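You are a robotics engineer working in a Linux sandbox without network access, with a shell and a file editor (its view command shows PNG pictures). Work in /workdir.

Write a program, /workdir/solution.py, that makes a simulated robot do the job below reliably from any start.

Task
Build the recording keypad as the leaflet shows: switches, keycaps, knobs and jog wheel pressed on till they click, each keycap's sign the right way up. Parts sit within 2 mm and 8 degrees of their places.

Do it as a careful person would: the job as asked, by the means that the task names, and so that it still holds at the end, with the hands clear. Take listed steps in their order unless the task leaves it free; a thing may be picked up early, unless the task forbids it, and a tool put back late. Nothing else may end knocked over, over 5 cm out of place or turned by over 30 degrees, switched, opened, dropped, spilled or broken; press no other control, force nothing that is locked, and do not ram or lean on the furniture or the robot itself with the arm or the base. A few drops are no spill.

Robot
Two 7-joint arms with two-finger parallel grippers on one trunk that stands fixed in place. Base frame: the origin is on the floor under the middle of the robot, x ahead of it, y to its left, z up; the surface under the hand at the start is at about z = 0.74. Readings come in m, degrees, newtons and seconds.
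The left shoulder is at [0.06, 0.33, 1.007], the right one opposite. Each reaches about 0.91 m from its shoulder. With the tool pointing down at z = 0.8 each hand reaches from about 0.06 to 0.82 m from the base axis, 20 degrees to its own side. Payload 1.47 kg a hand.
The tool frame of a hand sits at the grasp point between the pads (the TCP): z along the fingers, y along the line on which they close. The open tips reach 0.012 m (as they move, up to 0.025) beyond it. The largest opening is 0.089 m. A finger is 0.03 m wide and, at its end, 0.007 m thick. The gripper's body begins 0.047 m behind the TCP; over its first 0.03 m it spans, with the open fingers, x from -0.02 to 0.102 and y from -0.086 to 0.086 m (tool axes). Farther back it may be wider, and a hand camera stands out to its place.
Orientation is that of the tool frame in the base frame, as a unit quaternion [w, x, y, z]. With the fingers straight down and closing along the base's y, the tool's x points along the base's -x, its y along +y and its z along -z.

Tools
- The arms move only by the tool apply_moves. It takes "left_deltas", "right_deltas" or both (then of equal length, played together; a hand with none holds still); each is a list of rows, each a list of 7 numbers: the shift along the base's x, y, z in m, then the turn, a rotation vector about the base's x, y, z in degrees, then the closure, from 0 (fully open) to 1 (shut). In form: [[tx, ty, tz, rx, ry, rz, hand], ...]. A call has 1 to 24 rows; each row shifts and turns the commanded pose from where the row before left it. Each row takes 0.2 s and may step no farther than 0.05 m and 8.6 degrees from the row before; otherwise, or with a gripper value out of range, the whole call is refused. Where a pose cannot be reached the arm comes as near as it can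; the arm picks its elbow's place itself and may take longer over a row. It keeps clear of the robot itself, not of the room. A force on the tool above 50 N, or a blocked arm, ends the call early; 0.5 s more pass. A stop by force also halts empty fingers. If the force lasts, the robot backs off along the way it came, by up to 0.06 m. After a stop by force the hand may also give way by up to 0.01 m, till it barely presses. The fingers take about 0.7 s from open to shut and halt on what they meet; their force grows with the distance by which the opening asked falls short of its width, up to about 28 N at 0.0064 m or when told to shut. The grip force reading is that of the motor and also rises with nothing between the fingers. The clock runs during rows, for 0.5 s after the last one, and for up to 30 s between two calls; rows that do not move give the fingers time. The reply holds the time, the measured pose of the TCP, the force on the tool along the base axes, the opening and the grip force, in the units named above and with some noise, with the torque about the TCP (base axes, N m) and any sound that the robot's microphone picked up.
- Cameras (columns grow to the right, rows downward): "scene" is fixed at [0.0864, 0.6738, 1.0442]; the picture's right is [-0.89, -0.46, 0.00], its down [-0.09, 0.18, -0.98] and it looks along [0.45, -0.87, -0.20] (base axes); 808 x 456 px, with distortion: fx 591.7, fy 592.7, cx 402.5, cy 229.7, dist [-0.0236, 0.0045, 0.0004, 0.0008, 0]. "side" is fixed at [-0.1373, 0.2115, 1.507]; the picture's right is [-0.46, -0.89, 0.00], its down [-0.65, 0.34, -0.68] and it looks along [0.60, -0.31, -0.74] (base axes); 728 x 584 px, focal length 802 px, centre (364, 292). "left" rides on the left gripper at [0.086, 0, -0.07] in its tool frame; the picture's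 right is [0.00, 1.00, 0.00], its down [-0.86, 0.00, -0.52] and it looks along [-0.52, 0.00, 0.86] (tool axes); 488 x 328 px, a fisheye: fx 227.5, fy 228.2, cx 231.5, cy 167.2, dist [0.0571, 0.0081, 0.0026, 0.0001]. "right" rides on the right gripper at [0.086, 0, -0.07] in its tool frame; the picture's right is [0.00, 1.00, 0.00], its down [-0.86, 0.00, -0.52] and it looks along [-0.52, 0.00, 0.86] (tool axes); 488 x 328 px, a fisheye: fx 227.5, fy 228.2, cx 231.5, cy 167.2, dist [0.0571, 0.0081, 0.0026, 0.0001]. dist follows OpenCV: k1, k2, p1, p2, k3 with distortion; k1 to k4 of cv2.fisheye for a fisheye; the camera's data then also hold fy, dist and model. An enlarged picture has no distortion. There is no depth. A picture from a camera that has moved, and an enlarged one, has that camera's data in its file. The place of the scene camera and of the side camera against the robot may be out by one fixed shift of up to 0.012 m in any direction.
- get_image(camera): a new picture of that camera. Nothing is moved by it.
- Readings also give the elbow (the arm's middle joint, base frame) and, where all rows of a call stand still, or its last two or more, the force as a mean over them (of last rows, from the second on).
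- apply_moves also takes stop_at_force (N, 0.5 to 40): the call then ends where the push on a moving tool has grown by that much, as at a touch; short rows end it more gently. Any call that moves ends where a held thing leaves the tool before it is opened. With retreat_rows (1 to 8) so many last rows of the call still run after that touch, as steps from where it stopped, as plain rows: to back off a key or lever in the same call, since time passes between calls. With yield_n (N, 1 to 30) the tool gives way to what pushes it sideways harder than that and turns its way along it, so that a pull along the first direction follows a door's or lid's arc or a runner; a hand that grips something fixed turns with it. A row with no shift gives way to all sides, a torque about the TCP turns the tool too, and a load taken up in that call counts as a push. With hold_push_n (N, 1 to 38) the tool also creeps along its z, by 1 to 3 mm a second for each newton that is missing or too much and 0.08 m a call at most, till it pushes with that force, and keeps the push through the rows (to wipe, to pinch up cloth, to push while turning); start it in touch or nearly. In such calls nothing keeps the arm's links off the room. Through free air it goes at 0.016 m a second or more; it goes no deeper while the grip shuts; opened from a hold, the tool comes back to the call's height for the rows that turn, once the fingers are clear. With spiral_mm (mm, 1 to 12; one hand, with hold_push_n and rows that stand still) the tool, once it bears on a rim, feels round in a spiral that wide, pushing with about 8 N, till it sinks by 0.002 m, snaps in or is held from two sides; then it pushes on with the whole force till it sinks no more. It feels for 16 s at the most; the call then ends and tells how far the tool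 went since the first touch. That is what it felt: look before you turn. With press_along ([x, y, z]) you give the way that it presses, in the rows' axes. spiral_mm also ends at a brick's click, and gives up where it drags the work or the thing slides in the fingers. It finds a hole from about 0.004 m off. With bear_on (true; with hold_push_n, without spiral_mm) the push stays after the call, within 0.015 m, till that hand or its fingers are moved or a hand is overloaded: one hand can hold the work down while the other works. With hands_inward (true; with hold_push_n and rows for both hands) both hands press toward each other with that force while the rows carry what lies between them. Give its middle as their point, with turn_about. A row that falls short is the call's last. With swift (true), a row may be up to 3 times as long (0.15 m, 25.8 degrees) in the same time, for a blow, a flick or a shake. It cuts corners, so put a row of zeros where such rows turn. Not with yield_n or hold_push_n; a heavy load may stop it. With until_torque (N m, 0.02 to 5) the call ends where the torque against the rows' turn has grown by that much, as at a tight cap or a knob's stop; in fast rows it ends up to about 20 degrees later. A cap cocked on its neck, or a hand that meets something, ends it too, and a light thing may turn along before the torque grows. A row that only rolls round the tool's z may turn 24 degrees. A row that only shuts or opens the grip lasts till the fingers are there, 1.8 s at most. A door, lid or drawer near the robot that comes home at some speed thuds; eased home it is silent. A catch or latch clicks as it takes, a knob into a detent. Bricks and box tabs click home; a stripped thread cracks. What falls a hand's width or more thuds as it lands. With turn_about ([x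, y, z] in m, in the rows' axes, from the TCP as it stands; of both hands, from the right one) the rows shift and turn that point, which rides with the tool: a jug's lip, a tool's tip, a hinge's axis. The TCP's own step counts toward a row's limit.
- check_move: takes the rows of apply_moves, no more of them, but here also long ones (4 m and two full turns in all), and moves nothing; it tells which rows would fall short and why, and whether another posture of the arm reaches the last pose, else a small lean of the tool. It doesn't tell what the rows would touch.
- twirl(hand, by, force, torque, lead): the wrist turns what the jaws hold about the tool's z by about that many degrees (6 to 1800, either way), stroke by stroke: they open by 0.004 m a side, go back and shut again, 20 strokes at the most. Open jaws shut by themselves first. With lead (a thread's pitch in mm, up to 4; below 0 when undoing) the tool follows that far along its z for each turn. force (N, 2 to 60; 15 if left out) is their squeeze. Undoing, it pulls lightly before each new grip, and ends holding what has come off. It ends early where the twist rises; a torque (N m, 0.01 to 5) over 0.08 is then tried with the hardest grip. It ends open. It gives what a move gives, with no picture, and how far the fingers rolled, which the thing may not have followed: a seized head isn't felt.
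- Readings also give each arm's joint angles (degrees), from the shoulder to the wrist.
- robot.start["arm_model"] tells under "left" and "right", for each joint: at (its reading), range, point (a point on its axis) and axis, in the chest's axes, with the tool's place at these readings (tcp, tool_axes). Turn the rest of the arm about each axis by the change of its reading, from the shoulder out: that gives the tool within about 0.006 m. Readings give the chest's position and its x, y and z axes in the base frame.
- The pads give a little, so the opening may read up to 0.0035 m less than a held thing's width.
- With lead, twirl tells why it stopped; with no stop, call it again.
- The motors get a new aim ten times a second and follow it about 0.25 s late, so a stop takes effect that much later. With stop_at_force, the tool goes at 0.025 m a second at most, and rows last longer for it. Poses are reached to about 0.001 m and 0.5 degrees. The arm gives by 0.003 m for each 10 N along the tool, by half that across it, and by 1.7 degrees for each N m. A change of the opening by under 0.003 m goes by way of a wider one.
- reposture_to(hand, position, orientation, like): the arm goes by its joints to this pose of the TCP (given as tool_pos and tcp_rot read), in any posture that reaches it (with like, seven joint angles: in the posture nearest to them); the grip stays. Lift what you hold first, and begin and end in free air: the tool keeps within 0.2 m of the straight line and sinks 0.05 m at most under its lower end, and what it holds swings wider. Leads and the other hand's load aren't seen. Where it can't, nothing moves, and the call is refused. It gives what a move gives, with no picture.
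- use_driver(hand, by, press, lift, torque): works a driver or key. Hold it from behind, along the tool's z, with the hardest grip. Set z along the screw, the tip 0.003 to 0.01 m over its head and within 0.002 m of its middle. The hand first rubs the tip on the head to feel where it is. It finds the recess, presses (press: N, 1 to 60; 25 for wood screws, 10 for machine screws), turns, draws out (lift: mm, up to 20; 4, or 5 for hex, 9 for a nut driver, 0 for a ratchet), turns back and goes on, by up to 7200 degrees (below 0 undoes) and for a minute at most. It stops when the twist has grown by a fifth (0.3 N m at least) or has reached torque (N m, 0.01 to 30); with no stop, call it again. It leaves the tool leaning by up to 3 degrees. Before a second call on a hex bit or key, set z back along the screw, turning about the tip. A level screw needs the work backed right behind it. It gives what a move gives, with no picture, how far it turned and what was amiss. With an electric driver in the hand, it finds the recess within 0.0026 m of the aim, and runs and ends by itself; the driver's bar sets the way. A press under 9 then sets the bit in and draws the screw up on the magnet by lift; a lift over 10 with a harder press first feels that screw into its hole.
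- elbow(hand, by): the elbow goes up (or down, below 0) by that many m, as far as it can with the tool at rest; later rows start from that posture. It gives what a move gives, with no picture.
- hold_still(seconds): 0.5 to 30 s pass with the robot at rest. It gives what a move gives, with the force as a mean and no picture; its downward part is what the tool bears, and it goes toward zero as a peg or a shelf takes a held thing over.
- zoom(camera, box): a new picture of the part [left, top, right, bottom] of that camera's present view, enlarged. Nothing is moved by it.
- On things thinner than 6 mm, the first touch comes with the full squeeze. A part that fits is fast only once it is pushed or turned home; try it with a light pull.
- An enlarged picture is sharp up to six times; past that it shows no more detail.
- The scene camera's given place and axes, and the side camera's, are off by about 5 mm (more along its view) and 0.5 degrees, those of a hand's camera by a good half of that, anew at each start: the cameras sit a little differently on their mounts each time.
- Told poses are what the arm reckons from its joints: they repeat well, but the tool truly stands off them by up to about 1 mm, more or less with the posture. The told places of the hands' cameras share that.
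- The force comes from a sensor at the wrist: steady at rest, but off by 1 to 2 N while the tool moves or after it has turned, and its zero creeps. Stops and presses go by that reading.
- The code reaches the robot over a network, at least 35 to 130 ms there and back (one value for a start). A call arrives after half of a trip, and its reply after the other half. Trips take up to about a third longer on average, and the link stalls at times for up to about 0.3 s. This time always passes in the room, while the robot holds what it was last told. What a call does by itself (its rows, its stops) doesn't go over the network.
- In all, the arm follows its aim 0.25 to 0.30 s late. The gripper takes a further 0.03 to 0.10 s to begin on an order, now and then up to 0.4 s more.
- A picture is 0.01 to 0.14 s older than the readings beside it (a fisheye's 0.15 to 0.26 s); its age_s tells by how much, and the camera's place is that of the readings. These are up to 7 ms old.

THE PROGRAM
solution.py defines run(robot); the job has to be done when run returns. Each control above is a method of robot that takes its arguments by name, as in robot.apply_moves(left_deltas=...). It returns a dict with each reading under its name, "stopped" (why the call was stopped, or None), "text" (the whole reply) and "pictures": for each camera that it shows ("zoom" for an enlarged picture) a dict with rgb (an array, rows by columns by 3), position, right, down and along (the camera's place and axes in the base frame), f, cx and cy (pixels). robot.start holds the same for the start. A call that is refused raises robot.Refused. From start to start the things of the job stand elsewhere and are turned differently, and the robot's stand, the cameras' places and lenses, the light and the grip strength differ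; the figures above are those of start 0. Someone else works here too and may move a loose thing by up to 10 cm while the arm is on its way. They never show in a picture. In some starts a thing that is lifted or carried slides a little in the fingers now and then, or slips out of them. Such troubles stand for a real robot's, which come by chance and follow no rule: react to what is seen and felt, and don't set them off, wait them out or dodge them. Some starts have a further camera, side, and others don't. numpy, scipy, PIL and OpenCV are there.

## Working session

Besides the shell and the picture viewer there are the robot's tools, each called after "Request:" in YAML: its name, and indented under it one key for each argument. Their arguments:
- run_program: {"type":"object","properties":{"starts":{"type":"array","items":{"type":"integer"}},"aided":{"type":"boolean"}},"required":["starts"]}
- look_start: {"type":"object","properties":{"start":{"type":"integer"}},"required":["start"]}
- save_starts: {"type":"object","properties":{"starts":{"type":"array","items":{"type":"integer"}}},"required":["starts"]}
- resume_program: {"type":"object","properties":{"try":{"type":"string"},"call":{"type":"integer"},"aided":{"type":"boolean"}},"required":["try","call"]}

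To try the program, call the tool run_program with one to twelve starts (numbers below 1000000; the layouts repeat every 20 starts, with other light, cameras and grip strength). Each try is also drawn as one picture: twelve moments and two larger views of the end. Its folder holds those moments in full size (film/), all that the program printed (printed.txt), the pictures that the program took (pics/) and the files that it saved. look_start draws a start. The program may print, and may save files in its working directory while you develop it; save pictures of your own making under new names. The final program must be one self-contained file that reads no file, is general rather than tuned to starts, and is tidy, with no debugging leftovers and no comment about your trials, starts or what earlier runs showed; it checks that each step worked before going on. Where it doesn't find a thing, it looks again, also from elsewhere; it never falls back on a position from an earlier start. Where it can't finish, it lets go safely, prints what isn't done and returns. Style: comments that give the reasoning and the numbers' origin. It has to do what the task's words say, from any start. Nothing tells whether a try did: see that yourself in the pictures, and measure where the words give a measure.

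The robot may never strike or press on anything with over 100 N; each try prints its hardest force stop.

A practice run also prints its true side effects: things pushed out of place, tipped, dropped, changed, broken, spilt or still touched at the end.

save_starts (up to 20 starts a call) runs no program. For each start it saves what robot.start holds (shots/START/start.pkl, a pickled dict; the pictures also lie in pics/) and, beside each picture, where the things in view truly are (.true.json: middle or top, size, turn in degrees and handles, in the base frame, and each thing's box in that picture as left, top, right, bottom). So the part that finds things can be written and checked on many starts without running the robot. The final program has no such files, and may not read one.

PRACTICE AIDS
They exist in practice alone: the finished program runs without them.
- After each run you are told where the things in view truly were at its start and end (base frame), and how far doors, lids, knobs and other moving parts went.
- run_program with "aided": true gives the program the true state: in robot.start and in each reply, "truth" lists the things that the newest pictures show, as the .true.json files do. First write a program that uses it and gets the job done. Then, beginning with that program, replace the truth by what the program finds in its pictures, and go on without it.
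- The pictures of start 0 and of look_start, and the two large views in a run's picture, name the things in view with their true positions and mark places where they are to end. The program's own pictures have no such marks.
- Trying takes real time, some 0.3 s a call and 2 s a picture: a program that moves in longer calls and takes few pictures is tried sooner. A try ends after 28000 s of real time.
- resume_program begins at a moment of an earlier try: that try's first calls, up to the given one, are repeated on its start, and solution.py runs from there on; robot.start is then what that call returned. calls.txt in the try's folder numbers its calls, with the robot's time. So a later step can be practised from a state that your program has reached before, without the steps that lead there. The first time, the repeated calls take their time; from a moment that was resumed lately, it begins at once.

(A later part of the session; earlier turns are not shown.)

```bash
cd /workdir; cat dev/p3_arm.py dev/p4_table.py
```

```text
from p1_geometry import *  # DEV

# ---------------------------------------------------------------------------
# The arms
# ---------------------------------------------------------------------------

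FULL_GAP = 88.8
PAD_GIVE = 3.5                                  # the opening may read this much less than what it holds
SHOULDER = np.array([60.0, 330.0, 1007.0])      # the left one


def tool_pose(position, yaw, lean=0.0):
    """Fingers down, the camera on the side yaw; lean raises the camera by a turn about the closing axis."""
    return pose(position, turn(0, 0, yaw) @ np.diag([1.0, -1.0, -1.0]) @ turn(0, lean, 0))


def tool_yaw(tool):
    return heading(tool[:3, 1]) + 90


def finger_length(gap):
    """How far the tips reach past the TCP: they swing on 55 mm links, from 12 (open) to 25 mm."""
    return 12 + np.sqrt(55 ** 2 - (gap / 2 - 8.9) ** 2) - np.sqrt(55 ** 2 - (FULL_GAP / 2 - 8.9) ** 2)


def fingers(gap):
    """The two fingers in the tool frame, drawn a little stout: pads 30 mm wide with a rib behind."""
    tip, shape = finger_length(gap), Shape()
    for side in (-1, 1):
        def slab(width, thickness, z):
            return rectangle(width, thickness, z) + [0, side * (gap + thickness) / 2, 0]
        shape += block('black', slab(31, 6.5, tip + 0.3), slab(31, 9, tip - 38), step=10)
        shape += block('black', slab(17, 12, tip - 7), slab(17, 30, tip - 60), step=10)
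    return shape


def hand_points(gap):
    """Points over the hand's outside, in the tool frame, to test for room."""
    tip = finger_length(gap)
    half = np.concatenate([
        grid(np.linspace(-15, 15, 7), [gap / 2, gap / 2 + 6], [tip, tip - 20]),                 # pads
        grid([-15, 15], [gap / 8], [tip]),                                  # what their ends would close on
        grid([-8, 8], [gap / 2 + 12], [tip - 8]), grid([-8, 8], [gap / 2 + 16], [tip - 25]),    # ribs
        grid([-13, 13], [gap / 2 + 28], [tip - 45]), grid([-20, 0, 20], [25, 45, gap / 2 + 48], [-47]),
        grid(np.linspace(-20, 107, 9), [8, 25], [-46]), grid([107], [8, 25], [-70, -95]),       # body, camera
        grid([-62], [8, 25], [-85, -110, -135]), grid([-45, 0, 45], [15, 50], [-85, -135, -185, -235])])
    return np.r_[half, half * [1, -1, 1]]


class Trouble(Exception):
    """A step did not go as planned."""


class Arm:
    def __init__(self, robot, side):
        self.robot, self.side = robot, side
        self.sign = 1 if side == 'left' else -1
        self.shoulder = SHOULDER * [1, self.sign, 1]
        self.closure = 0.0
        self.wood = None                    # the table's colour as this arm's camera renders it
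        self.load = None                    # the Part that it holds, placed in the tool frame
        self.parked = self.calibrated = False
        self.clicks = 0                     # heard so far, less the pops of parts that came out again
        self.failures = []                  # poses that it did not reach, and how far round each counts
        self.read(robot.start)
        self.lens = robot.start['pictures'][side]
        self.told_mount = inverse(self.tool) @ pose(np.multiply(self.lens['position'], 1e3),
                                                    self.axes_of(self.lens))
        self.mount = self.told_mount

    @staticmethod
    def axes_of(picture):
        axes = np.transpose([picture['right'], picture['down'], picture['along']])
        return Rotation.from_matrix(axes).as_matrix()

    def read(self, reply):
        w, x, y, z = reply[self.side + '_tcp_rot']
        self.tool = pose(np.multiply(reply[self.side + '_tool_pos'], 1e3),
                         Rotation.from_quat([x, y, z, w]).as_matrix())
        self.gap = reply[self.side + '_finger_gap'] * 1e3
        self.force = np.array(reply[self.side + '_ft_force'])
        self.joints = np.array(reply[self.side + '_joint angles'])
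        sounds = ' '.join(line for line in reply['text'].splitlines() if line.startswith('heard'))
        self.clicks += sounds.count('snap') + sounds.count('click') - sounds.count('pop')
        self.stopped = reply['stopped']
        if self.load and self.gap < self.load.kind.width - PAD_GIVE - 1:
            self.load = None
            raise Trouble('the part has slipped out of the fingers')

    @property
    def position(self):
        return self.tool[:3, 3]

    def twist(self, tool):
        """About what the last joint reads there: the camera's side against the line from the shoulder."""
        return wrap(tool_yaw(tool) - heading(tool[:3, 3] - self.shoulder))

    def within_reach(self, point, least=0, most=690):
        """The point, moved level along the line from the shoulder till it is between least and most from it."""
        outward = (point - self.shoulder) * [1, 1, 0]
        return point - outward + unit(outward) * np.clip(np.linalg.norm(outward), least, most)

    def effort(self, tool):
        """A small cost for the time it takes to get there, so that needless turns and changes of arm are left out."""
        return 1.5 if self.parked else abs(self.twist(tool) - self.twist(self.tool)) / 200

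    def outside(self):
        """Points over the hand and its load, in the tool frame."""
        return np.r_[hand_points(self.gap), self.load.corners[::3] if self.load else np.zeros((0, 3))]

    def failures_at(self, tool):
        return sum(np.linalg.norm(tool[:3, 3] - other[:3, 3]) < radius
                   and abs(wrap(tool_yaw(tool) - tool_yaw(other))) < radius + 10
                   for other, radius in self.failures)

    def command(self, control, **arguments):
        try:
            return control(**arguments)
        except self.robot.Refused as refusal:
            raise Trouble(str(refusal)) from refusal

    def play(self, rows, **options):
        """Run rows of shifts and turns with the present closure; False if they were stopped."""
        rows = [[*(float(v) / 1e3 for v in row[:3]), *map(float, row[3:]), self.closure] for row in rows]
        for first in range(0, len(rows), 24):
            self.read(self.command(self.robot.apply_moves, **{self.side + '_deltas': rows[first:first + 24]},
                                   **options))
            if self.stopped:
                return False
        return True

    def route(self, targets, step):
        """Poses from here on straight lines through the targets, at most step mm and 8 degrees apart."""
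        poses, twist = [self.tool], self.sign * self.joints[6]
        for target in targets:
            here, shift = poses[-1], target[:3, 3] - poses[-1][:3, 3]
            # Of the two ways round, take the one that keeps the last joint off its stops.
            yaw = (self.twist(target) - twist
                   + wrap(heading(target[:3, 3] - self.shoulder) - heading(here[:3, 3] - self.shoulder)))
            direct = wrap(tool_yaw(target) - tool_yaw(here))
            yaw = direct if np.linalg.norm(shift[:2]) < 60 and abs(direct) < 30 else yaw + wrap(direct - yaw)
            twist += yaw - wrap(heading(target[:3, 3] - self.shoulder) - heading(here[:3, 3] - self.shoulder))
            tilt = rotation_vector(here[:3, :3].T @ turn(0, 0, -yaw) @ target[:3, :3])
            count = int(np.ceil(max(np.linalg.norm(shift) / step, np.hypot(yaw, np.linalg.norm(tilt)) / 8, 1)))
            poses += [pose(here[:3, 3] + share * shift, turn(0, 0, share * yaw) @ here[:3, :3] @ turn(share * tilt))
                      for share in np.arange(1, count + 1) / count]
        return poses

    def move(self, *targets, step=45.0, **options):
        poses = self.route(targets, step)
        rows = np.array([[*(b - a)[:3, 3], *rotation_vector(b[:3, :3] @ a[:3, :3].T)]
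                         for a, b in zip(poses, poses[1:])])
        # The wrist sticks at turns of under a degree, and then they only throw the tip aside.
        rows[:, 3:] *= np.linalg.norm(rows[:, 3:], axis=1).sum() > 0.8
        return self.play(rows, **options)

    def go(self, *targets, step=45.0):
        """A move through free air, which has to arrive."""
        if not self.move(*targets, step=step):
            raise Trouble(self.stopped)
        if np.linalg.norm(self.position - targets[-1][:3, 3]) > 4:
            self.failures.append((pose((*targets[-1][:2, 3], 780), targets[-1][:3, :3]), 40))
            raise Trouble('the arm fell short')

    def descend(self, target):
        """Go down to target slowly enough to stop at a touch, which means that something is amiss."""
        for _ in range(2):          # a stretched arm may lag, and gets a second go
            if not self.move(target, step=5, stop_at_force=4):
                break
            if self.position[2] < target[2, 3] + 1.6:
                return
        self.failures.append((target, 5))
        raise Trouble('the hand met something on its way down')

    def aim(self, point, place, heights):
        """Bring a point in the tool frame over place, on the way down through the heights above it.

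        The joints' friction leaves the hand up to 1 mm aside, by the way that it last
        went. So the error is taken out while it sinks, as it will when it presses.
        """
        for height in heights:
            shift = place + height * UP - apply(self.tool, point)
            if height < heights[0] and np.linalg.norm(shift[:2]) < 0.25:
                break
            unloaded = self.force[2]
            if not self.play([[*shift * [0.8, 0.8, 1], 0, 0, 0]]) or self.force[2] > unloaded + 5:
                raise Trouble('something is in the way over the slot')

    def set_gap(self, gap):
        self.closure = float(np.clip(1 - gap / FULL_GAP, 0, 1))

    def grip(self, gap):
        self.set_gap(gap)
        self.play([np.zeros(6)])

    def reposture(self, target):
        """Go to target with the elbow straight up."""
        x, y, z, w = Rotation.from_matrix(target[:3, :3]).as_quat()
        like = [-self.sign * heading(target[:3, 3] - self.shoulder), 0, 0, 120, 0, 60,
                self.sign * self.twist(target)]
        try:
            self.read(self.robot.reposture_to(hand=self.side, position=(target[:3, 3] / 1e3).tolist(),
                                              orientation=[float(v) for v in (w, x, y, z)],
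                                              like=[float(v) for v in like]))
        except self.robot.Refused:
            self.move(target)

    def zoom(self, box):
        reply = self.command(self.robot.zoom, camera=self.side, box=[int(round(b)) for b in box])
        picture = reply['pictures']['zoom']
        # The picture's axes are told more finely than the tool's quaternion.
        return View(picture, pose(self.position, self.axes_of(picture) @ self.told_mount[:3, :3].T), self)

    def look(self, centre, radius):
        """An enlarged picture of the ball of this radius round centre."""
        ball = centre + radius * np.r_[np.eye(3), -np.eye(3)] @ (self.tool @ self.mount)[:3, :3].T
        local = apply(inverse(self.tool @ self.mount), ball)
        angle = np.arctan2(np.hypot(local[:, 0], local[:, 1]), local[:, 2])
        bent = angle * np.polyval([*self.lens['dist'][::-1], 1], angle ** 2)      # cv2.fisheye's model
        pixels = (unit(local[:, :2]) * bent[:, None] * [self.lens['f'], self.lens['fy']]
                  + [self.lens['cx'], self.lens['cy']])
        size = np.array(self.lens['rgb'].shape[1::-1])
        return self.zoom(np.r_[pixels.min(0).clip(0, size - 40), pixels.max(0).clip(40, size)])
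from p2_parts import *  # DEV

# ---------------------------------------------------------------------------
# What is on the table
# ---------------------------------------------------------------------------

CASE_SURE = 0.38        # the case agrees with a picture by 0.47 to 0.9, and in a wrong place by up to 0.35
CELL = 2.5              # maps of the table have cells of this size
MAP_X, MAP_Y = np.arange(150, 950, CELL), np.arange(-700, 700, CELL)
MAP_POINTS = grid(MAP_X, MAP_Y, [0]).reshape(len(MAP_X), len(MAP_Y), 3)


def cells(points):
    """Row and column in a map for each point."""
    index = np.round((np.asarray(points)[..., :2] - [MAP_X[0], MAP_Y[0]]) / CELL).astype(int)
    return index[..., 0].clip(0, len(MAP_X) - 1), index[..., 1].clip(0, len(MAP_Y) - 1)


def footprint(points, margin=0.0):
    """The cells inside the points' outline, or within margin of it."""
    mask = np.zeros(MAP_POINTS.shape[:2], np.uint8)
    hull = cv2.convexHull(np.transpose(cells(points)[::-1]).astype(np.int32))
    cv2.fillConvexPoly(mask, hull, 1)
    return cv2.polylines(mask, [hull], True, 1, 1 + round(2 * margin / CELL)).astype(bool)


def colour_maps(views, colour, z):
    """For each view a map of the colour at height z, masked where the view does not reach."""
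    maps = np.ma.masked_all((len(views), *MAP_POINTS.shape[:2]), np.float32)
    for layer, view in zip(maps, views):
        rows, columns = cells(view.on_level(grid([0, view.size[0]], [0, view.size[1]]), z))
        window = np.s_[rows.min():rows.max() + 1, columns.min():columns.max() + 1]
        pixels = view.project(MAP_POINTS[window] + z * UP)
        layer[window] = np.ma.array(likeness(view, pixels, colour), mask=~view.holds(pixels))
    return maps


def wide_patches(mask):
    """A mask for each connected patch of over 40 square cm, which is half the tray."""
    patches, _ = ndimage.label(mask)
    return [patches == number + 1 for number in np.flatnonzero(np.bincount(patches.ravel())[1:] * CELL ** 2 > 4000)]


def near(point, places, distance):
    return any(np.linalg.norm((point - place)[:2]) < distance for place in places)


def peaks(values, apart, least):
    """The map's local maxima, apart mm from each other, highest first."""
    top = (values == ndimage.maximum_filter(values, 2 * int(apart / CELL) + 1)) & (values > least)
    return MAP_POINTS[top][np.argsort(-values[top])]


def best_views(views, point):
    """For each place of the camera, the nearest first, a view that shows all round the point."""
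    chosen = []
    for view in sorted(views, key=lambda view: np.linalg.norm(view.project(point) - view.size / 2)):
        if (view.holds(view.project(point), 12 * view.pixels_per_mm(point))
                and all(np.linalg.norm(view.eye - other.eye) > 20 for other in chosen)):
            chosen.append(view)
    return sorted(chosen, key=lambda view: np.linalg.norm(view.eye - point))


class Part:
    def __init__(self, kind, frame, score=1.0):
        self.kind, self.frame, self.score = kind, frame, score
        self.propped = False                # whether it leans on something, in no pose that it could rest in

    @property
    def middle(self):
        return apply(self.frame, self.kind.middle)

    @property
    def upright(self):
        return tilt_of(self.frame) < UPRIGHT

    @property
    def corners(self):
        return apply(self.frame, self.kind.body.corners)


class Table:
    """What is believed to stand where: the case, the loose parts, and the height of all the rest."""

    def __init__(self):
        self.steps = leaflet_steps()
        self.slots = sum(self.steps, [])
        self.case, self.parts = None, []
        self.doubted = []                   # (kind, place) where a close look showed no such part
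        self.wood = np.zeros(MAP_POINTS.shape[:2], bool)
        self.tray = self.bare = self.clutter = None                     # further maps

    def case_shape(self):
        return sum((slot.kind.shape.at(slot.frame) if slot.filled else slot.bare for slot in self.slots), CASE_BODY)

    def seated(self):
        return [Part(slot.kind, self.case @ slot.frame) for slot in self.slots if slot.filled]

    def in_sight(self):
        """The filled slots, but for switches under a keycap."""
        filled = [slot for slot in self.slots if slot.filled]
        return [slot for slot in filled if not any(other.under is slot for other in filled)]

    def has_room(self, part):
        """False if it would be inside the case, or in a seated part, which must never be taken for a loose one."""
        core = part.middle + 0.6 * (part.corners - part.middle)
        return not (CASE_BODY.at(self.case).encloses(part.middle[None] + 3 * UP)
                    or any(other.kind.body.at(other.frame).encloses(core) for other in self.seated()))

    def off_case(self, point):
        """How far the point lies outside the case's outline; below 0 inside."""
        return (abs(apply(inverse(self.case), point)[:2]) - [98, 70]).max()

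    def unaccounted(self):
        """How many parts are neither seated nor known to lie somewhere."""
        return sum(not slot.filled for slot in self.slots) - sum(part.score > LIKELY for part in self.parts)

    def fit_case(self, view, frame, radius, cover=Shape()):
        """(agreement, frame) of the case in one view, sought within radius mm of frame."""
        shape, guesses = self.case_shape(), [frame]
        if radius > 2:
            # The camera may sit some mm off, which changes the size; and a wide search may lock on one key aside.
            heights = [raised(frame, z) for z in (0, -5, 5)]
            for _, frame in slide_into_place(view, shape, heights, radius, 1.2, cover)[:1]:
                frame = view.fit(shape, frame, np.array([3, 3, 3, 0, 0, 2]), 3.0, cover)
                guesses = [frame @ pose((x, 0, 0)) for x in (0, -KEY_PITCH, KEY_PITCH) if abs(x) < 2.5 * radius]
        frames = [view.fit(shape, guess, np.array([2, 2, 2, 0.05, 0.05, 1]), 1.5, cover) for guess in guesses]
        return max(((view.agreement(shape.at(frame), cover), frame) for frame in frames), key=lambda fit: fit[0])

    def find_case(self, views, cover=Shape()):
        """Look for a grey rectangle with something else round it, and try the case there both ways."""
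        grey = colour_maps(views, 'grey', PLATE).mean(0)
        grey = (grey - 0.3).filled(0).astype(np.float32)
        offsets = grid(*[np.arange(-56, 57) * CELL] * 2, [0])
        guesses = []
        for yaw in range(0, 180, 4):
            outside = (abs(offsets @ turn(0, 0, yaw))[:, :2] - [98, 70]).max(1).reshape(113, 113)
            inner, outer = (-20 < outside) & (outside < 0), (0 < outside) & (outside < 15)
            scores = cv2.filter2D(grey, -1, inner / inner.sum() - outer / outer.sum())
            guesses += [(scores[cells(point)], *point[:2], yaw) for point in peaks(scores, 50, 0.1)[:3]]
        fits, tried = [(0.0, None)], []
        for _, x, y, yaw in sorted(guesses, reverse=True):
            if len(tried) < 4 and all(np.hypot(x - a, y - b) > 30 or abs(wrap(yaw - c, 180)) > 10 for a, b, c in tried):
                tried.append((x, y, yaw))
                for frame in level_pose(x, y, PLATE, yaw), level_pose(x, y, PLATE, yaw + 180):
                    fits += [self.fit_case(view, frame, 12, cover)
                             for view in best_views(views, apply(frame, [-35, -10, 0]))[:2]]
        score, frame = max(fits, key=lambda fit: fit[0])
        if score > CASE_SURE:
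            self.case = level_pose(*frame[:2, 3], PLATE, heading(frame[:3, 0]))
        return score > CASE_SURE

    def floors(self, point):
        """The heights that a part near this point may rest on."""
        off_case, on_tray = self.off_case(point), self.tray[cells(circle(12, 0, 8, point))]
        on_switch = near(point, [part.middle for part in self.seated() if part.kind is SWITCH], 8)
        return ([TRAY_POCKET, TRAY_TOP] * bool(on_tray.any()) + [PLATE] * bool(off_case < 5)
                + [PLATE + 9] * on_switch                   # a keycap on its stem, but not pressed home
                + [TABLE] * bool(off_case > -10 and not on_tray.all()))

    def doubts(self, kind, point):
        return sum(other is kind and near(point, [place], 15) for other, place in self.doubted)

    def map_ground(self, views):
        """Where the bare table is, and where the blue tray. Out of view, the table stays as it was."""
        wood = (colour_maps(views, 'wood', TABLE).max(0) > 0.5).filled(self.wood)
        self.wood = np.any(wide_patches(ndimage.binary_opening(wood, iterations=2)), axis=0)
        self.tray = np.zeros_like(wood)
        for patch in wide_patches(colour_maps(views, 'blue', TRAY_TOP).mean(0).filled(0) > 0.4):
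            self.tray |= footprint(MAP_POINTS[patch])

    def likely_places(self, kind, views):
        """The small patches of the kind's colour that lie on the wood, the tray or the case."""
        on_case = footprint(CASE_BODY.at(self.case).corners, 3)
        low, high = (colour_maps(views, kind.colour, z).mean(0).filled(0) for z in (TABLE + 12, PLATE + 8))
        colour = np.where(on_case, high, low)
        for part in self.seated():
            if part.kind is kind:
                colour[footprint(part.corners, 2.5)] = 0
        colour = ndimage.uniform_filter(colour, int(0.8 * kind.width / CELL) | 1)
        around = np.sort([np.roll(colour, np.round(step[:2] / CELL).astype(int), (0, 1))
                          for step in circle(2.3 * kind.width, 0, 8)], axis=0)
        # Of eight places round it, one may have the same colour; among the keys, five may.
        standing_out = colour - np.where(on_case, around[-6], around[-2])
        ground = self.wood | self.tray | on_case
        return [point + UP * (PLATE + 8 if on_case[cells(point)] else TABLE + 12)
                for point in peaks(standing_out, 12, 0.1)
                if ground[cells(circle(kind.width + 22, 0, 32, point))].mean() > 0.45]

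    def find_parts(self, views):
        missing = [slot.kind for slot in self.slots if not slot.filled]
        places = [(kind, point) for kind in dict.fromkeys(missing) for point in self.likely_places(kind, views)]
        # Most parts stand upright; the slower search for fallen ones is for what is missing then.
        found = [part for kind, point in places for part in self.try_kind(kind, point, views, kind.tilts[:1])]
        sure = self.best_set([part for part in found if part.score > SURE], missing)
        for kind, point in places:
            if (sum(part.kind is kind for part in sure) < missing.count(kind)
                    and not near(point, [part.middle for part in sure], 10)):
                propped = (30,) * bool(self.off_case(point) < 0)        # with one side on a switch
                found += self.try_kind(kind, point, views, kind.tilts[1:] + propped)
        # A part that these views do not show may still be where it was.
        found += [Part(part.kind, part.frame, 0.4 * part.score) for part in self.parts if part.score > SURE]
        self.parts = self.best_set([part for part in found if self.has_room(part)], missing)

    @staticmethod
    def best_set(found, missing):
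        """The surest finds that do not overlap, and no more of a kind than are missing."""
        parts = []
        for part in sorted(found, key=lambda part: -part.score):
            if (sum(other.kind is part.kind for other in parts) < missing.count(part.kind)
                    and not any(near(part.middle, [other.middle], 0.45 * (part.kind.width + other.kind.width))
                                for other in parts)):
                parts.append(part)
        return parts

    def try_kind(self, kind, point, views, tilts):
        """A list of the one part near point, or of none.

        Tall things and the leaflet's drawings can pass for a part from one
        place, but from a second they show up somewhere else.
        """
        views = best_views(views, point)[:2]
        best = 0.0, None
        for view in views:
            score, frame = locate(view, kind, point, tilts, self.floors(point), 8)
            for other in views:
                if other is not view and score > FAINT:
                    shifted = other.fit(kind.shape, frame, np.array([1.5, 1.5, 0, 0, 0, 0]), 2.0)
                    score = 0.6 * score + 0.4 * merit(other, kind, shifted, Shape())
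            best = max(best, (score, frame), key=lambda result: result[0])
            if score > LIKELY:
                break
        return [Part(kind, best[1], best[0] * 0.6 ** self.doubts(kind, point))] if best[0] > FAINT else []

    def map_clutter(self):
        """Heights of all that is neither part nor case, judged from where no view saw bare wood."""
        wood = self.wood
        self.bare = wood | footprint(CASE_BODY.at(self.case).corners, 5)
        for part in self.parts:
            if part.score > LIKELY:
                self.bare |= footprint(part.corners, 5)
        # The leaflets stand in a line where the wood ends. They lean back at 60 degrees, up to 260 mm.
        columns = np.flatnonzero(wood.any(0))[12:-12]       # the table's sides may be a little askew
        foot = np.interp(MAP_Y, MAP_Y[columns], (wood * MAP_POINTS[..., 0]).max(0)[columns])
        behind = MAP_POINTS[..., 0] - ndimage.minimum_filter(foot, 5)
        leaflets = (behind > 0) * np.minimum(5 + 1.85 * behind, 260)
        taken = ~self.bare & ~self.tray & footprint(MAP_POINTS[wood]) & (behind < 0)
        # The holes are filled because the microphone's stem has the colour of wood.
        taken = ndimage.binary_fill_holes(ndimage.binary_closing(ndimage.binary_opening(taken), iterations=4))
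        things, count = ndimage.label(taken)
        radius = ndimage.maximum(ndimage.distance_transform_edt(taken) * CELL, things, np.arange(count + 1))
        # Any other thing counts as twice as tall as it is wide.
        self.clutter = np.max([leaflets, np.minimum(4 * radius, 200)[things] * taken,
                               (TRAY_TOP - TABLE) * self.tray], axis=0)

    def heights(self, without=None, case=True):
        """A map of how high things reach."""
        heights = TABLE + self.clutter
        things = [part.corners for part in self.parts if part is not without]
        for corners in things + [corners for _, corners, _ in self.case_shape().at(self.case).blocks if case]:
            covered = footprint(corners)
            heights[covered] = heights[covered].clip(corners[:, 2].max())
        return heights
```

```bash
cd /workdir; cat dev/p5_plan.py; cat dev/build.py dev/runner.py dev/resume.py dev/stress.py
```

```text
from p3_arm import *  # DEV
from p4_table import *  # DEV

# ---------------------------------------------------------------------------
# Choosing how to move a part
# ---------------------------------------------------------------------------

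SLACK = 7                       # the jaws open this much wider than the part that they go for
WRIST = 270                     # from the TCP back to the wrist's axis
LEAN_LOW, LEAN_HIGH = -34, 62   # beyond these the camera or the wrist would touch the table
EASY = 5                        # a plan that costs more is weighed against moving the part first
HEMMED_IN = 45                  # a plan that costs more has several points of the hand inside something


def opening_for(part):
    return part.kind.diagonal + 4 if part.propped else part.kind.width + SLACK


def lean_of(tool):
    return np.degrees(np.arctan2(tool[2, 0], -tool[2, 2]))


class Plan:
    """An arm takes the part at the tool pose pick and brings it to the frame goal.

    held is the part's frame in the tool frame; seating tells if goal is its slot.
    """

    def __init__(self, cost, arm=None, pick=None, held=None, goal=None, seating=False):
        self.cost, self.arm, self.pick = cost, arm, pick
        self.held, self.goal, self.seating = held, goal, seating

    def __lt__(self, other):
        return self.cost < other.cost


class Planner:
    """Weighs the ways to bring one part to its slot, or a move nearer to it."""

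    def __init__(self, table, arms, part, slot=None):
        self.table, self.arms, self.kind, self.slot = table, arms, part.kind, slot
        self.propped, self.hand = part.propped, hand_points(opening_for(part))
        self.around = self.with_margins(table.heights(without=part))
        self.beside_case = self.with_margins(table.heights(without=part, case=False))
        self.spots = self.free_spots(part)
        self.known_strains, self.known_holds = {}, {}

    @staticmethod
    def with_margins(heights):
        """The map as it is, and with everything on it 2.5 and 5 mm wider all round."""
        return np.array([ndimage.maximum_filter(heights, size) for size in (1, 3, 5)])

    def free_spots(self, part):
        """Where the part is, and the middles of the widest bare patches that both arms reach."""
        room = ndimage.distance_transform_edt(self.table.bare & (self.around[0] < TABLE + 1)) * CELL
        x, y = MAP_POINTS[..., 0], MAP_POINTS[..., 1]
        from_far_shoulder = np.hypot(x - SHOULDER[0], abs(y) + SHOULDER[1])
        spots = [part.middle] * bool(part.corners[:, 2].min() < TABLE + 2 and not part.propped)
        for limit in 680, 800:
            handy = (300 < x) & (x < 600) & (from_far_shoulder < limit)
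            spots += list(peaks(room * handy, 25, 0.5 * self.kind.width + 22)[:5])
        return spots

    def strain(self, arm, tool, heights):
        """What speaks against a pose: the end of the reach, the wrist's stops, things in the way."""
        key = arm.side, tool.round(1).tobytes(), heights is self.around
        if key not in self.known_strains:
            ends = apply(tool, [[0, 0, 0], [0, 0, -WRIST]])
            reach, wrist = np.linalg.norm((ends - arm.shoulder)[:, :2], axis=1)
            twist = abs(arm.twist(tool))
            # The wrist works from 235 to 720 mm from the shoulder, from x = 230 before the trunk and the other
            # arm, and its last joint to 175 degrees. A far lean passes a singularity unless it is sideways.
            excess = [(wrist - 675) / 10, (270 - wrist) / 12, (260 - ends[1, 0]) / 15, (twist - 130) / 8]
            if abs(lean_of(tool)) > 18:
                excess += [(reach - 620) / 20, (380 - reach) / 20, (twist - 100) / 5, (55 - twist) / 8]
            points = apply(tool, self.hand)
            rows, columns = cells(points)
            hits = np.sum(heights[:, rows, columns] > np.maximum(points[:, 2], TABLE + 1), axis=1)
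            self.known_strains[key] = (np.sum(np.clip(excess, 0, None) ** 2) + 25 * arm.failures_at(tool)
                                       + ((hits > 0) + 0.1 * hits) @ [25, 5, 1])
        return self.known_strains[key]

    def cheapest(self, frame, holds, goals, seating=False, then=None):
        """The best Plan over the arms, holds and goals; then(goal) is the cost still to come."""
        best = Plan(np.inf)
        to_come = [then(goal) if then else 0 for goal in goals]
        for arm, held in itertools.product(self.arms, holds):
            tool = inverse(held)
            pick = frame @ tool
            aside, _, depth = apply(held, self.kind.middle)
            flat_on_pads = np.linalg.norm(held[1, :2], np.inf if self.kind.period else 2)
            insecure = (abs(aside) / 20 + max(0, depth - finger_length(self.kind.width) + 2) / 5
                        + 30 * (1 - flat_on_pads))
            start = self.strain(arm, pick, self.around) + arm.effort(pick) + insecure
            for goal, later in zip(goals, to_come):
                put = goal @ tool
                # Keys stand 25 mm apart in their rows, so the fingers only fit between the rows.
                cramped = seating and self.kind.period and abs(put[:3, 1] @ self.table.case[:3, 1]) < 0.9
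                if start + later < best.cost and not cramped:
                    cost = (start + later + self.strain(arm, put, self.beside_case if seating else self.around)
                            + abs(arm.twist(put) - arm.twist(pick)) / 200
                            + np.linalg.norm((put - pick)[:2, 3]) / 1000)
                    best = min(best, Plan(cost, arm, pick, held, goal, seating))
        return best

    def hold_step(self, frame):
        """The turn from one way of holding the part to the next. On its side, only two faces stand upright."""
        if self.propped:
            return 20
        return 180 if UPRIGHT < tilt_of(frame) < 180 - UPRIGHT else 90 if self.kind.period else 30

    def top_holds(self, frame, offsets=(0,), rises=(0,)):
        """The ways to hold the part from straight above: so many mm from the pads' middle, and less deep."""
        kind, middle = self.kind, apply(frame, self.kind.middle)
        floor = lowest(frame, kind.body.corners)
        tips = floor + kind.hold if tilt_of(frame) < UPRIGHT else max(floor + 2, middle[2] - 5)
        tcp = (*middle[:2], tips + finger_length(kind.width))
        return [pose((offset, 0, rise)) @ inverse(tool_pose(tcp, heading(frame[:3, 1]) + 90 + yaw)) @ frame
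                for yaw, offset, rise in grid(range(0, 360, self.hold_step(frame)), offsets, rises)
                if tips + rise < max(middle[2] + 1.5, tips + 1)]

    def leaning_hold(self, tilt, swing, yaw, lean):
        """The deepest hold at this lean that keeps the pads' corners off the floor at both ends."""
        kind, key = self.kind, (tilt, swing, yaw, lean)
        if key not in self.known_holds:
            ends = [kind.resting((0, 0), 0, 0, angle) for angle in (tilt, tilt - swing)]
            rotation = tool_pose((0, 0, 0), yaw, lean)[:3, :3].T @ ends[0][:3, :3]
            corners = grid([-15, 15], [0], [finger_length(kind.width)])
            fall = 0 if kind is SWITCH else 2       # only a switch topples if it is let fall a little
            for depth, aside in grid(np.arange(-4, 12, 0.5), sorted(np.arange(-10, 10.1, 0.5), key=abs)):
                held = pose((aside, 0, corners[0, 2] + depth), rotation) @ pose(-kind.middle)
                before, after = (lowest(end @ inverse(held), corners) for end in ends)
                if min(before, after + fall) > 0.7:
                    break
            self.known_holds[key] = held
        return self.known_holds[key]

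    def righting(self, frame, spots):
        """Turn a fallen part toward upright: take it leaning one way, put it down leaning the other."""
        tilt = round(tilt_of(frame))
        next_rest = min(rest for rest in self.kind.tilts if rest > tilt - 102 and rest != 41)
        swing = min(tilt - next_rest, LEAN_HIGH - LEAN_LOW)
        low = max(LEAN_LOW, -swing / 2)
        holds = [self.leaning_hold(tilt, swing, 0, low), self.leaning_hold(tilt, swing, 180, low + swing)]
        goals = [self.kind.resting(spot, TABLE, yaw, tilt - swing)
                 for spot in spots for yaw in range(0, 360, 20)]
        # Upside down, it can be turned over toward any side.
        return min(self.cheapest(frame @ spin, holds, goals) for spin in spins(90 if tilt > 180 - UPRIGHT else 360))

    def direct(self, frame, spots):
        if tilt_of(frame) > UPRIGHT:
            return self.righting(frame, spots)
        # The pads are 30 mm wide, so they keep 3 mm farther from a keycap that is already on.
        x, y = self.slot.frame[:2, 3]
        aside = sum(3 * np.sign(other.frame[0, 3] - x) for other in self.table.slots
                    if other.filled and other.kind.sign and near(other.frame[:3, 3], [(x, y, 0)], 30))
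        holds = [held @ pose((aside, 0, 0)) for held in self.top_holds(frame)]
        goals = [self.table.case @ self.slot.frame @ spin for spin in spins(self.kind.period or 30)]
        return self.cheapest(frame, holds, goals, seating=True)

    def placings(self, frame, step):
        """The part, tilted as in frame, on each free spot and turned there in steps of so many degrees."""
        x, y, _ = apply(frame, self.kind.middle)
        centred = pose((-x, -y, TABLE - lowest(frame, self.kind.body.corners))) @ frame
        return [pose((*spot[:2], 0)) @ spin @ centred for spot in self.spots for spin in spins(step)]

    def best(self, frame):
        """Straight on if that is easy; else it may be better to put the part elsewhere first."""
        # Held off the pads' middle or by its top, a part can be taken from beside a wall or a key.
        holds, tilt = self.top_holds(frame, offsets=(0, -6, 6, -11, 11), rises=(0, 2, 4, 6)), tilt_of(frame)
        if self.propped:
            # Wedged askew in a hole, it would take the tray or the case along. So its first
            # move is only up by the hole's depth, and toward upright by up to 30 degrees.
            eased = self.kind.retilted(frame, max(0, tilt - 30) if tilt < 45 else tilt)
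            return self.cheapest(frame, holds, [raised(eased, SWITCH.stroke)])
        plan = self.direct(frame, self.spots)
        if plan.cost < EASY:
            return plan
        # Leaning by 15 degrees, the hand reaches 70 mm farther.
        holds += [self.leaning_hold(round(tilt), 0, yaw, 15) for yaw in range(0, 360, self.hold_step(frame))]
        goals = self.placings(frame, 45 if self.kind.period or tilt > UPRIGHT else 90)
        return min(plan, self.cheapest(frame, holds, goals, then=lambda goal: (
            3 + self.direct(goal, [apply(goal, self.kind.middle)]).cost)))
"""python3 dev/build.py final|dev : writes /workdir/solution.py"""
import sys,glob,re
if sys.argv[1]=='dev':
    open('/workdir/solution.py','w').write("import sys\nsys.path.insert(0,'/workdir/dev')\nfrom runner import run\n")
else:
    parts=[''.join(l for l in open(f) if not l.rstrip().endswith('# DEV')).strip('\n') for f in sorted(glob.glob('/workdir/dev/p[0-9]_*.py'))]
    text=parts[0]+'\n'+'\n\n\n'.join(parts[1:])+'\n'
    open('/workdir/solution.py','w').write(text)
    compile(text,'solution.py','exec')
    print(len(text.splitlines()),'lines; longest',max(map(len,text.splitlines())))
import sys,time,traceback,shutil,os
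sys.path.insert(0,'/workdir/dev')
import numpy as np
import p6_job as J
from rec import *
np.set_printoptions(suppress=True,precision=2,linewidth=300)
def run(robot,body=None):
    robot=Rec(robot); f=open('notes.txt','w')
    def note(*a):
        t=[c['reply']['time_s'] for c in robot.log[-6:] if 'time_s' in c['reply']]
        f.write(f"{len(robot.log)} t{t[-1] if t else 0:.0f} "+' '.join(str(x) for x in a).replace('np.float64','').replace('array','')[:1500]+'\n'); f.flush()
    J.note=note
    try: (body or J.run)(robot)
    except Exception: traceback.print_exc()
    finally: robot.save(); print('real',round(time.time()-robot.t0))
"""practice only: carries on an earlier try; /tmp/resume.txt holds 'RUN CALL MAXSURVEYS'"""
import sys,pickle; sys.path.insert(0,'/workdir/dev')
import runner, p6_job as J
from p6_job import *
RUN,CALL,MOST=open('/tmp/resume.txt').read().split(); CALL=int(CALL)
class Shim:
    def __init__(s,r,start): s.r=r; s.start=start
    def __getattr__(s,n): return getattr(s.r,n)
class Resumed(J.Job):
    def __init__(s,robot):
        d=pickle.load(open(f'/workdir/runs/{RUN}/log.pkl','rb')); super().__init__(Shim(robot,d['start']))
        last=[c['reply'] for c in d['log'][:CALL] if 'left_tool_pos' in c['reply']][-1]; del d
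        L=[l for l in open(f'/workdir/runs/{RUN}/notes.txt') if int(l.split()[0])<=CALL]
        for a in s.arms:
            a.read(last); a.calibrated=True; a.closure=0.7
            f=[float(x) for x in [l for l in L if ' mount '+a.side in l][-1].split('[')[1].split(']')[0].split()]; a.mount=a.told_mount@pose(f[:3],turn(f[3:6]))
        for l in L:
            if ' home ' in l:
                sl=[x for x in s.table.slots if not x.filled and ' home '+x.kind.name in l]
                if sl: sl[0].filled=sl[0].confirmed=True
        s.arms[0].clicks=sum(x.filled for x in s.table.slots); s.arms[1].clicks=0; s.goal=s.arms[0].clicks+1
    def look_over(s):
        if s.surveys>=int(MOST): raise Trouble('practice cut off')
        return super().look_over()
    def fill(s,slot):
        super().fill(slot); raise Trouble('practice done')
def body(robot):
    J.Job=Resumed; J.run(robot)
def run(robot): runner.run(robot,body)
"""practice only: opens the fingers on purpose to exercise the recovery code"""
import sys; sys.path.insert(0,'/workdir/dev')
import runner, p6_job as J
from p6_job import *
class Stress(J.Job):
    rng=None
    def look_over(s):
        if s.surveys>16: raise RuntimeError('practice cut off')
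        return super().look_over()
    def seat(s,arm,slot,goal):
        T=s.table
        if s.rng is None:
            s.rng=np.random.default_rng(int(abs(T.case[0,3]*977+arm.position[1]*31)*10)); r=s.rng
            s.todo={8+int(r.integers(4))}|set(12+r.choice(4,2,replace=False))|{16+int(r.integers(3))}
        i=T.slots.index(slot); r=s.rng
        if i not in s.todo: return super().seat(arm,slot,goal)
        s.todo.discard(i); mode=r.choice(['lane','lane','slot'])
        end=raised(goal@inverse(arm.load.frame),slot.kind.stroke+16)
        if mode=='slot': tgt=pose([*r.normal(0,4,2),0])@end
        else:
            p=apply(T.case,[r.uniform(-75,5),r.choice(LANES if i>=16 else LANES[:1])+r.normal(0,4),0]); tgt=end.copy(); tgt[:2,3]=p[:2]
        s.travel(arm,tgt); J.note('DROP',slot.kind.name,mode,apply(inverse(T.case),arm.position).round())
        arm.load=None; arm.set_gap(arm.gap+6); arm.play([[*r.normal(0,2,2),0,0,0,0]]*3); arm.closure=0.95
        raise Trouble('dropped on purpose')
def body(robot):
    J.Job=Stress; J.run(robot)
def run(robot): runner.run(robot,body)
```

```bash
cd /workdir; cp -r dev /tmp/dev_v7; python3 dev/build.py final; timeout 60 python3 -c "import solution; print('ok')"; timeout 60 python3 -m pyflakes solution.py 2>&1 | head; grep -n "DEV\|note(" solution.py | head
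```

```text
1692 lines; longest 120
ok
python3.13: No module named pyflakes
```

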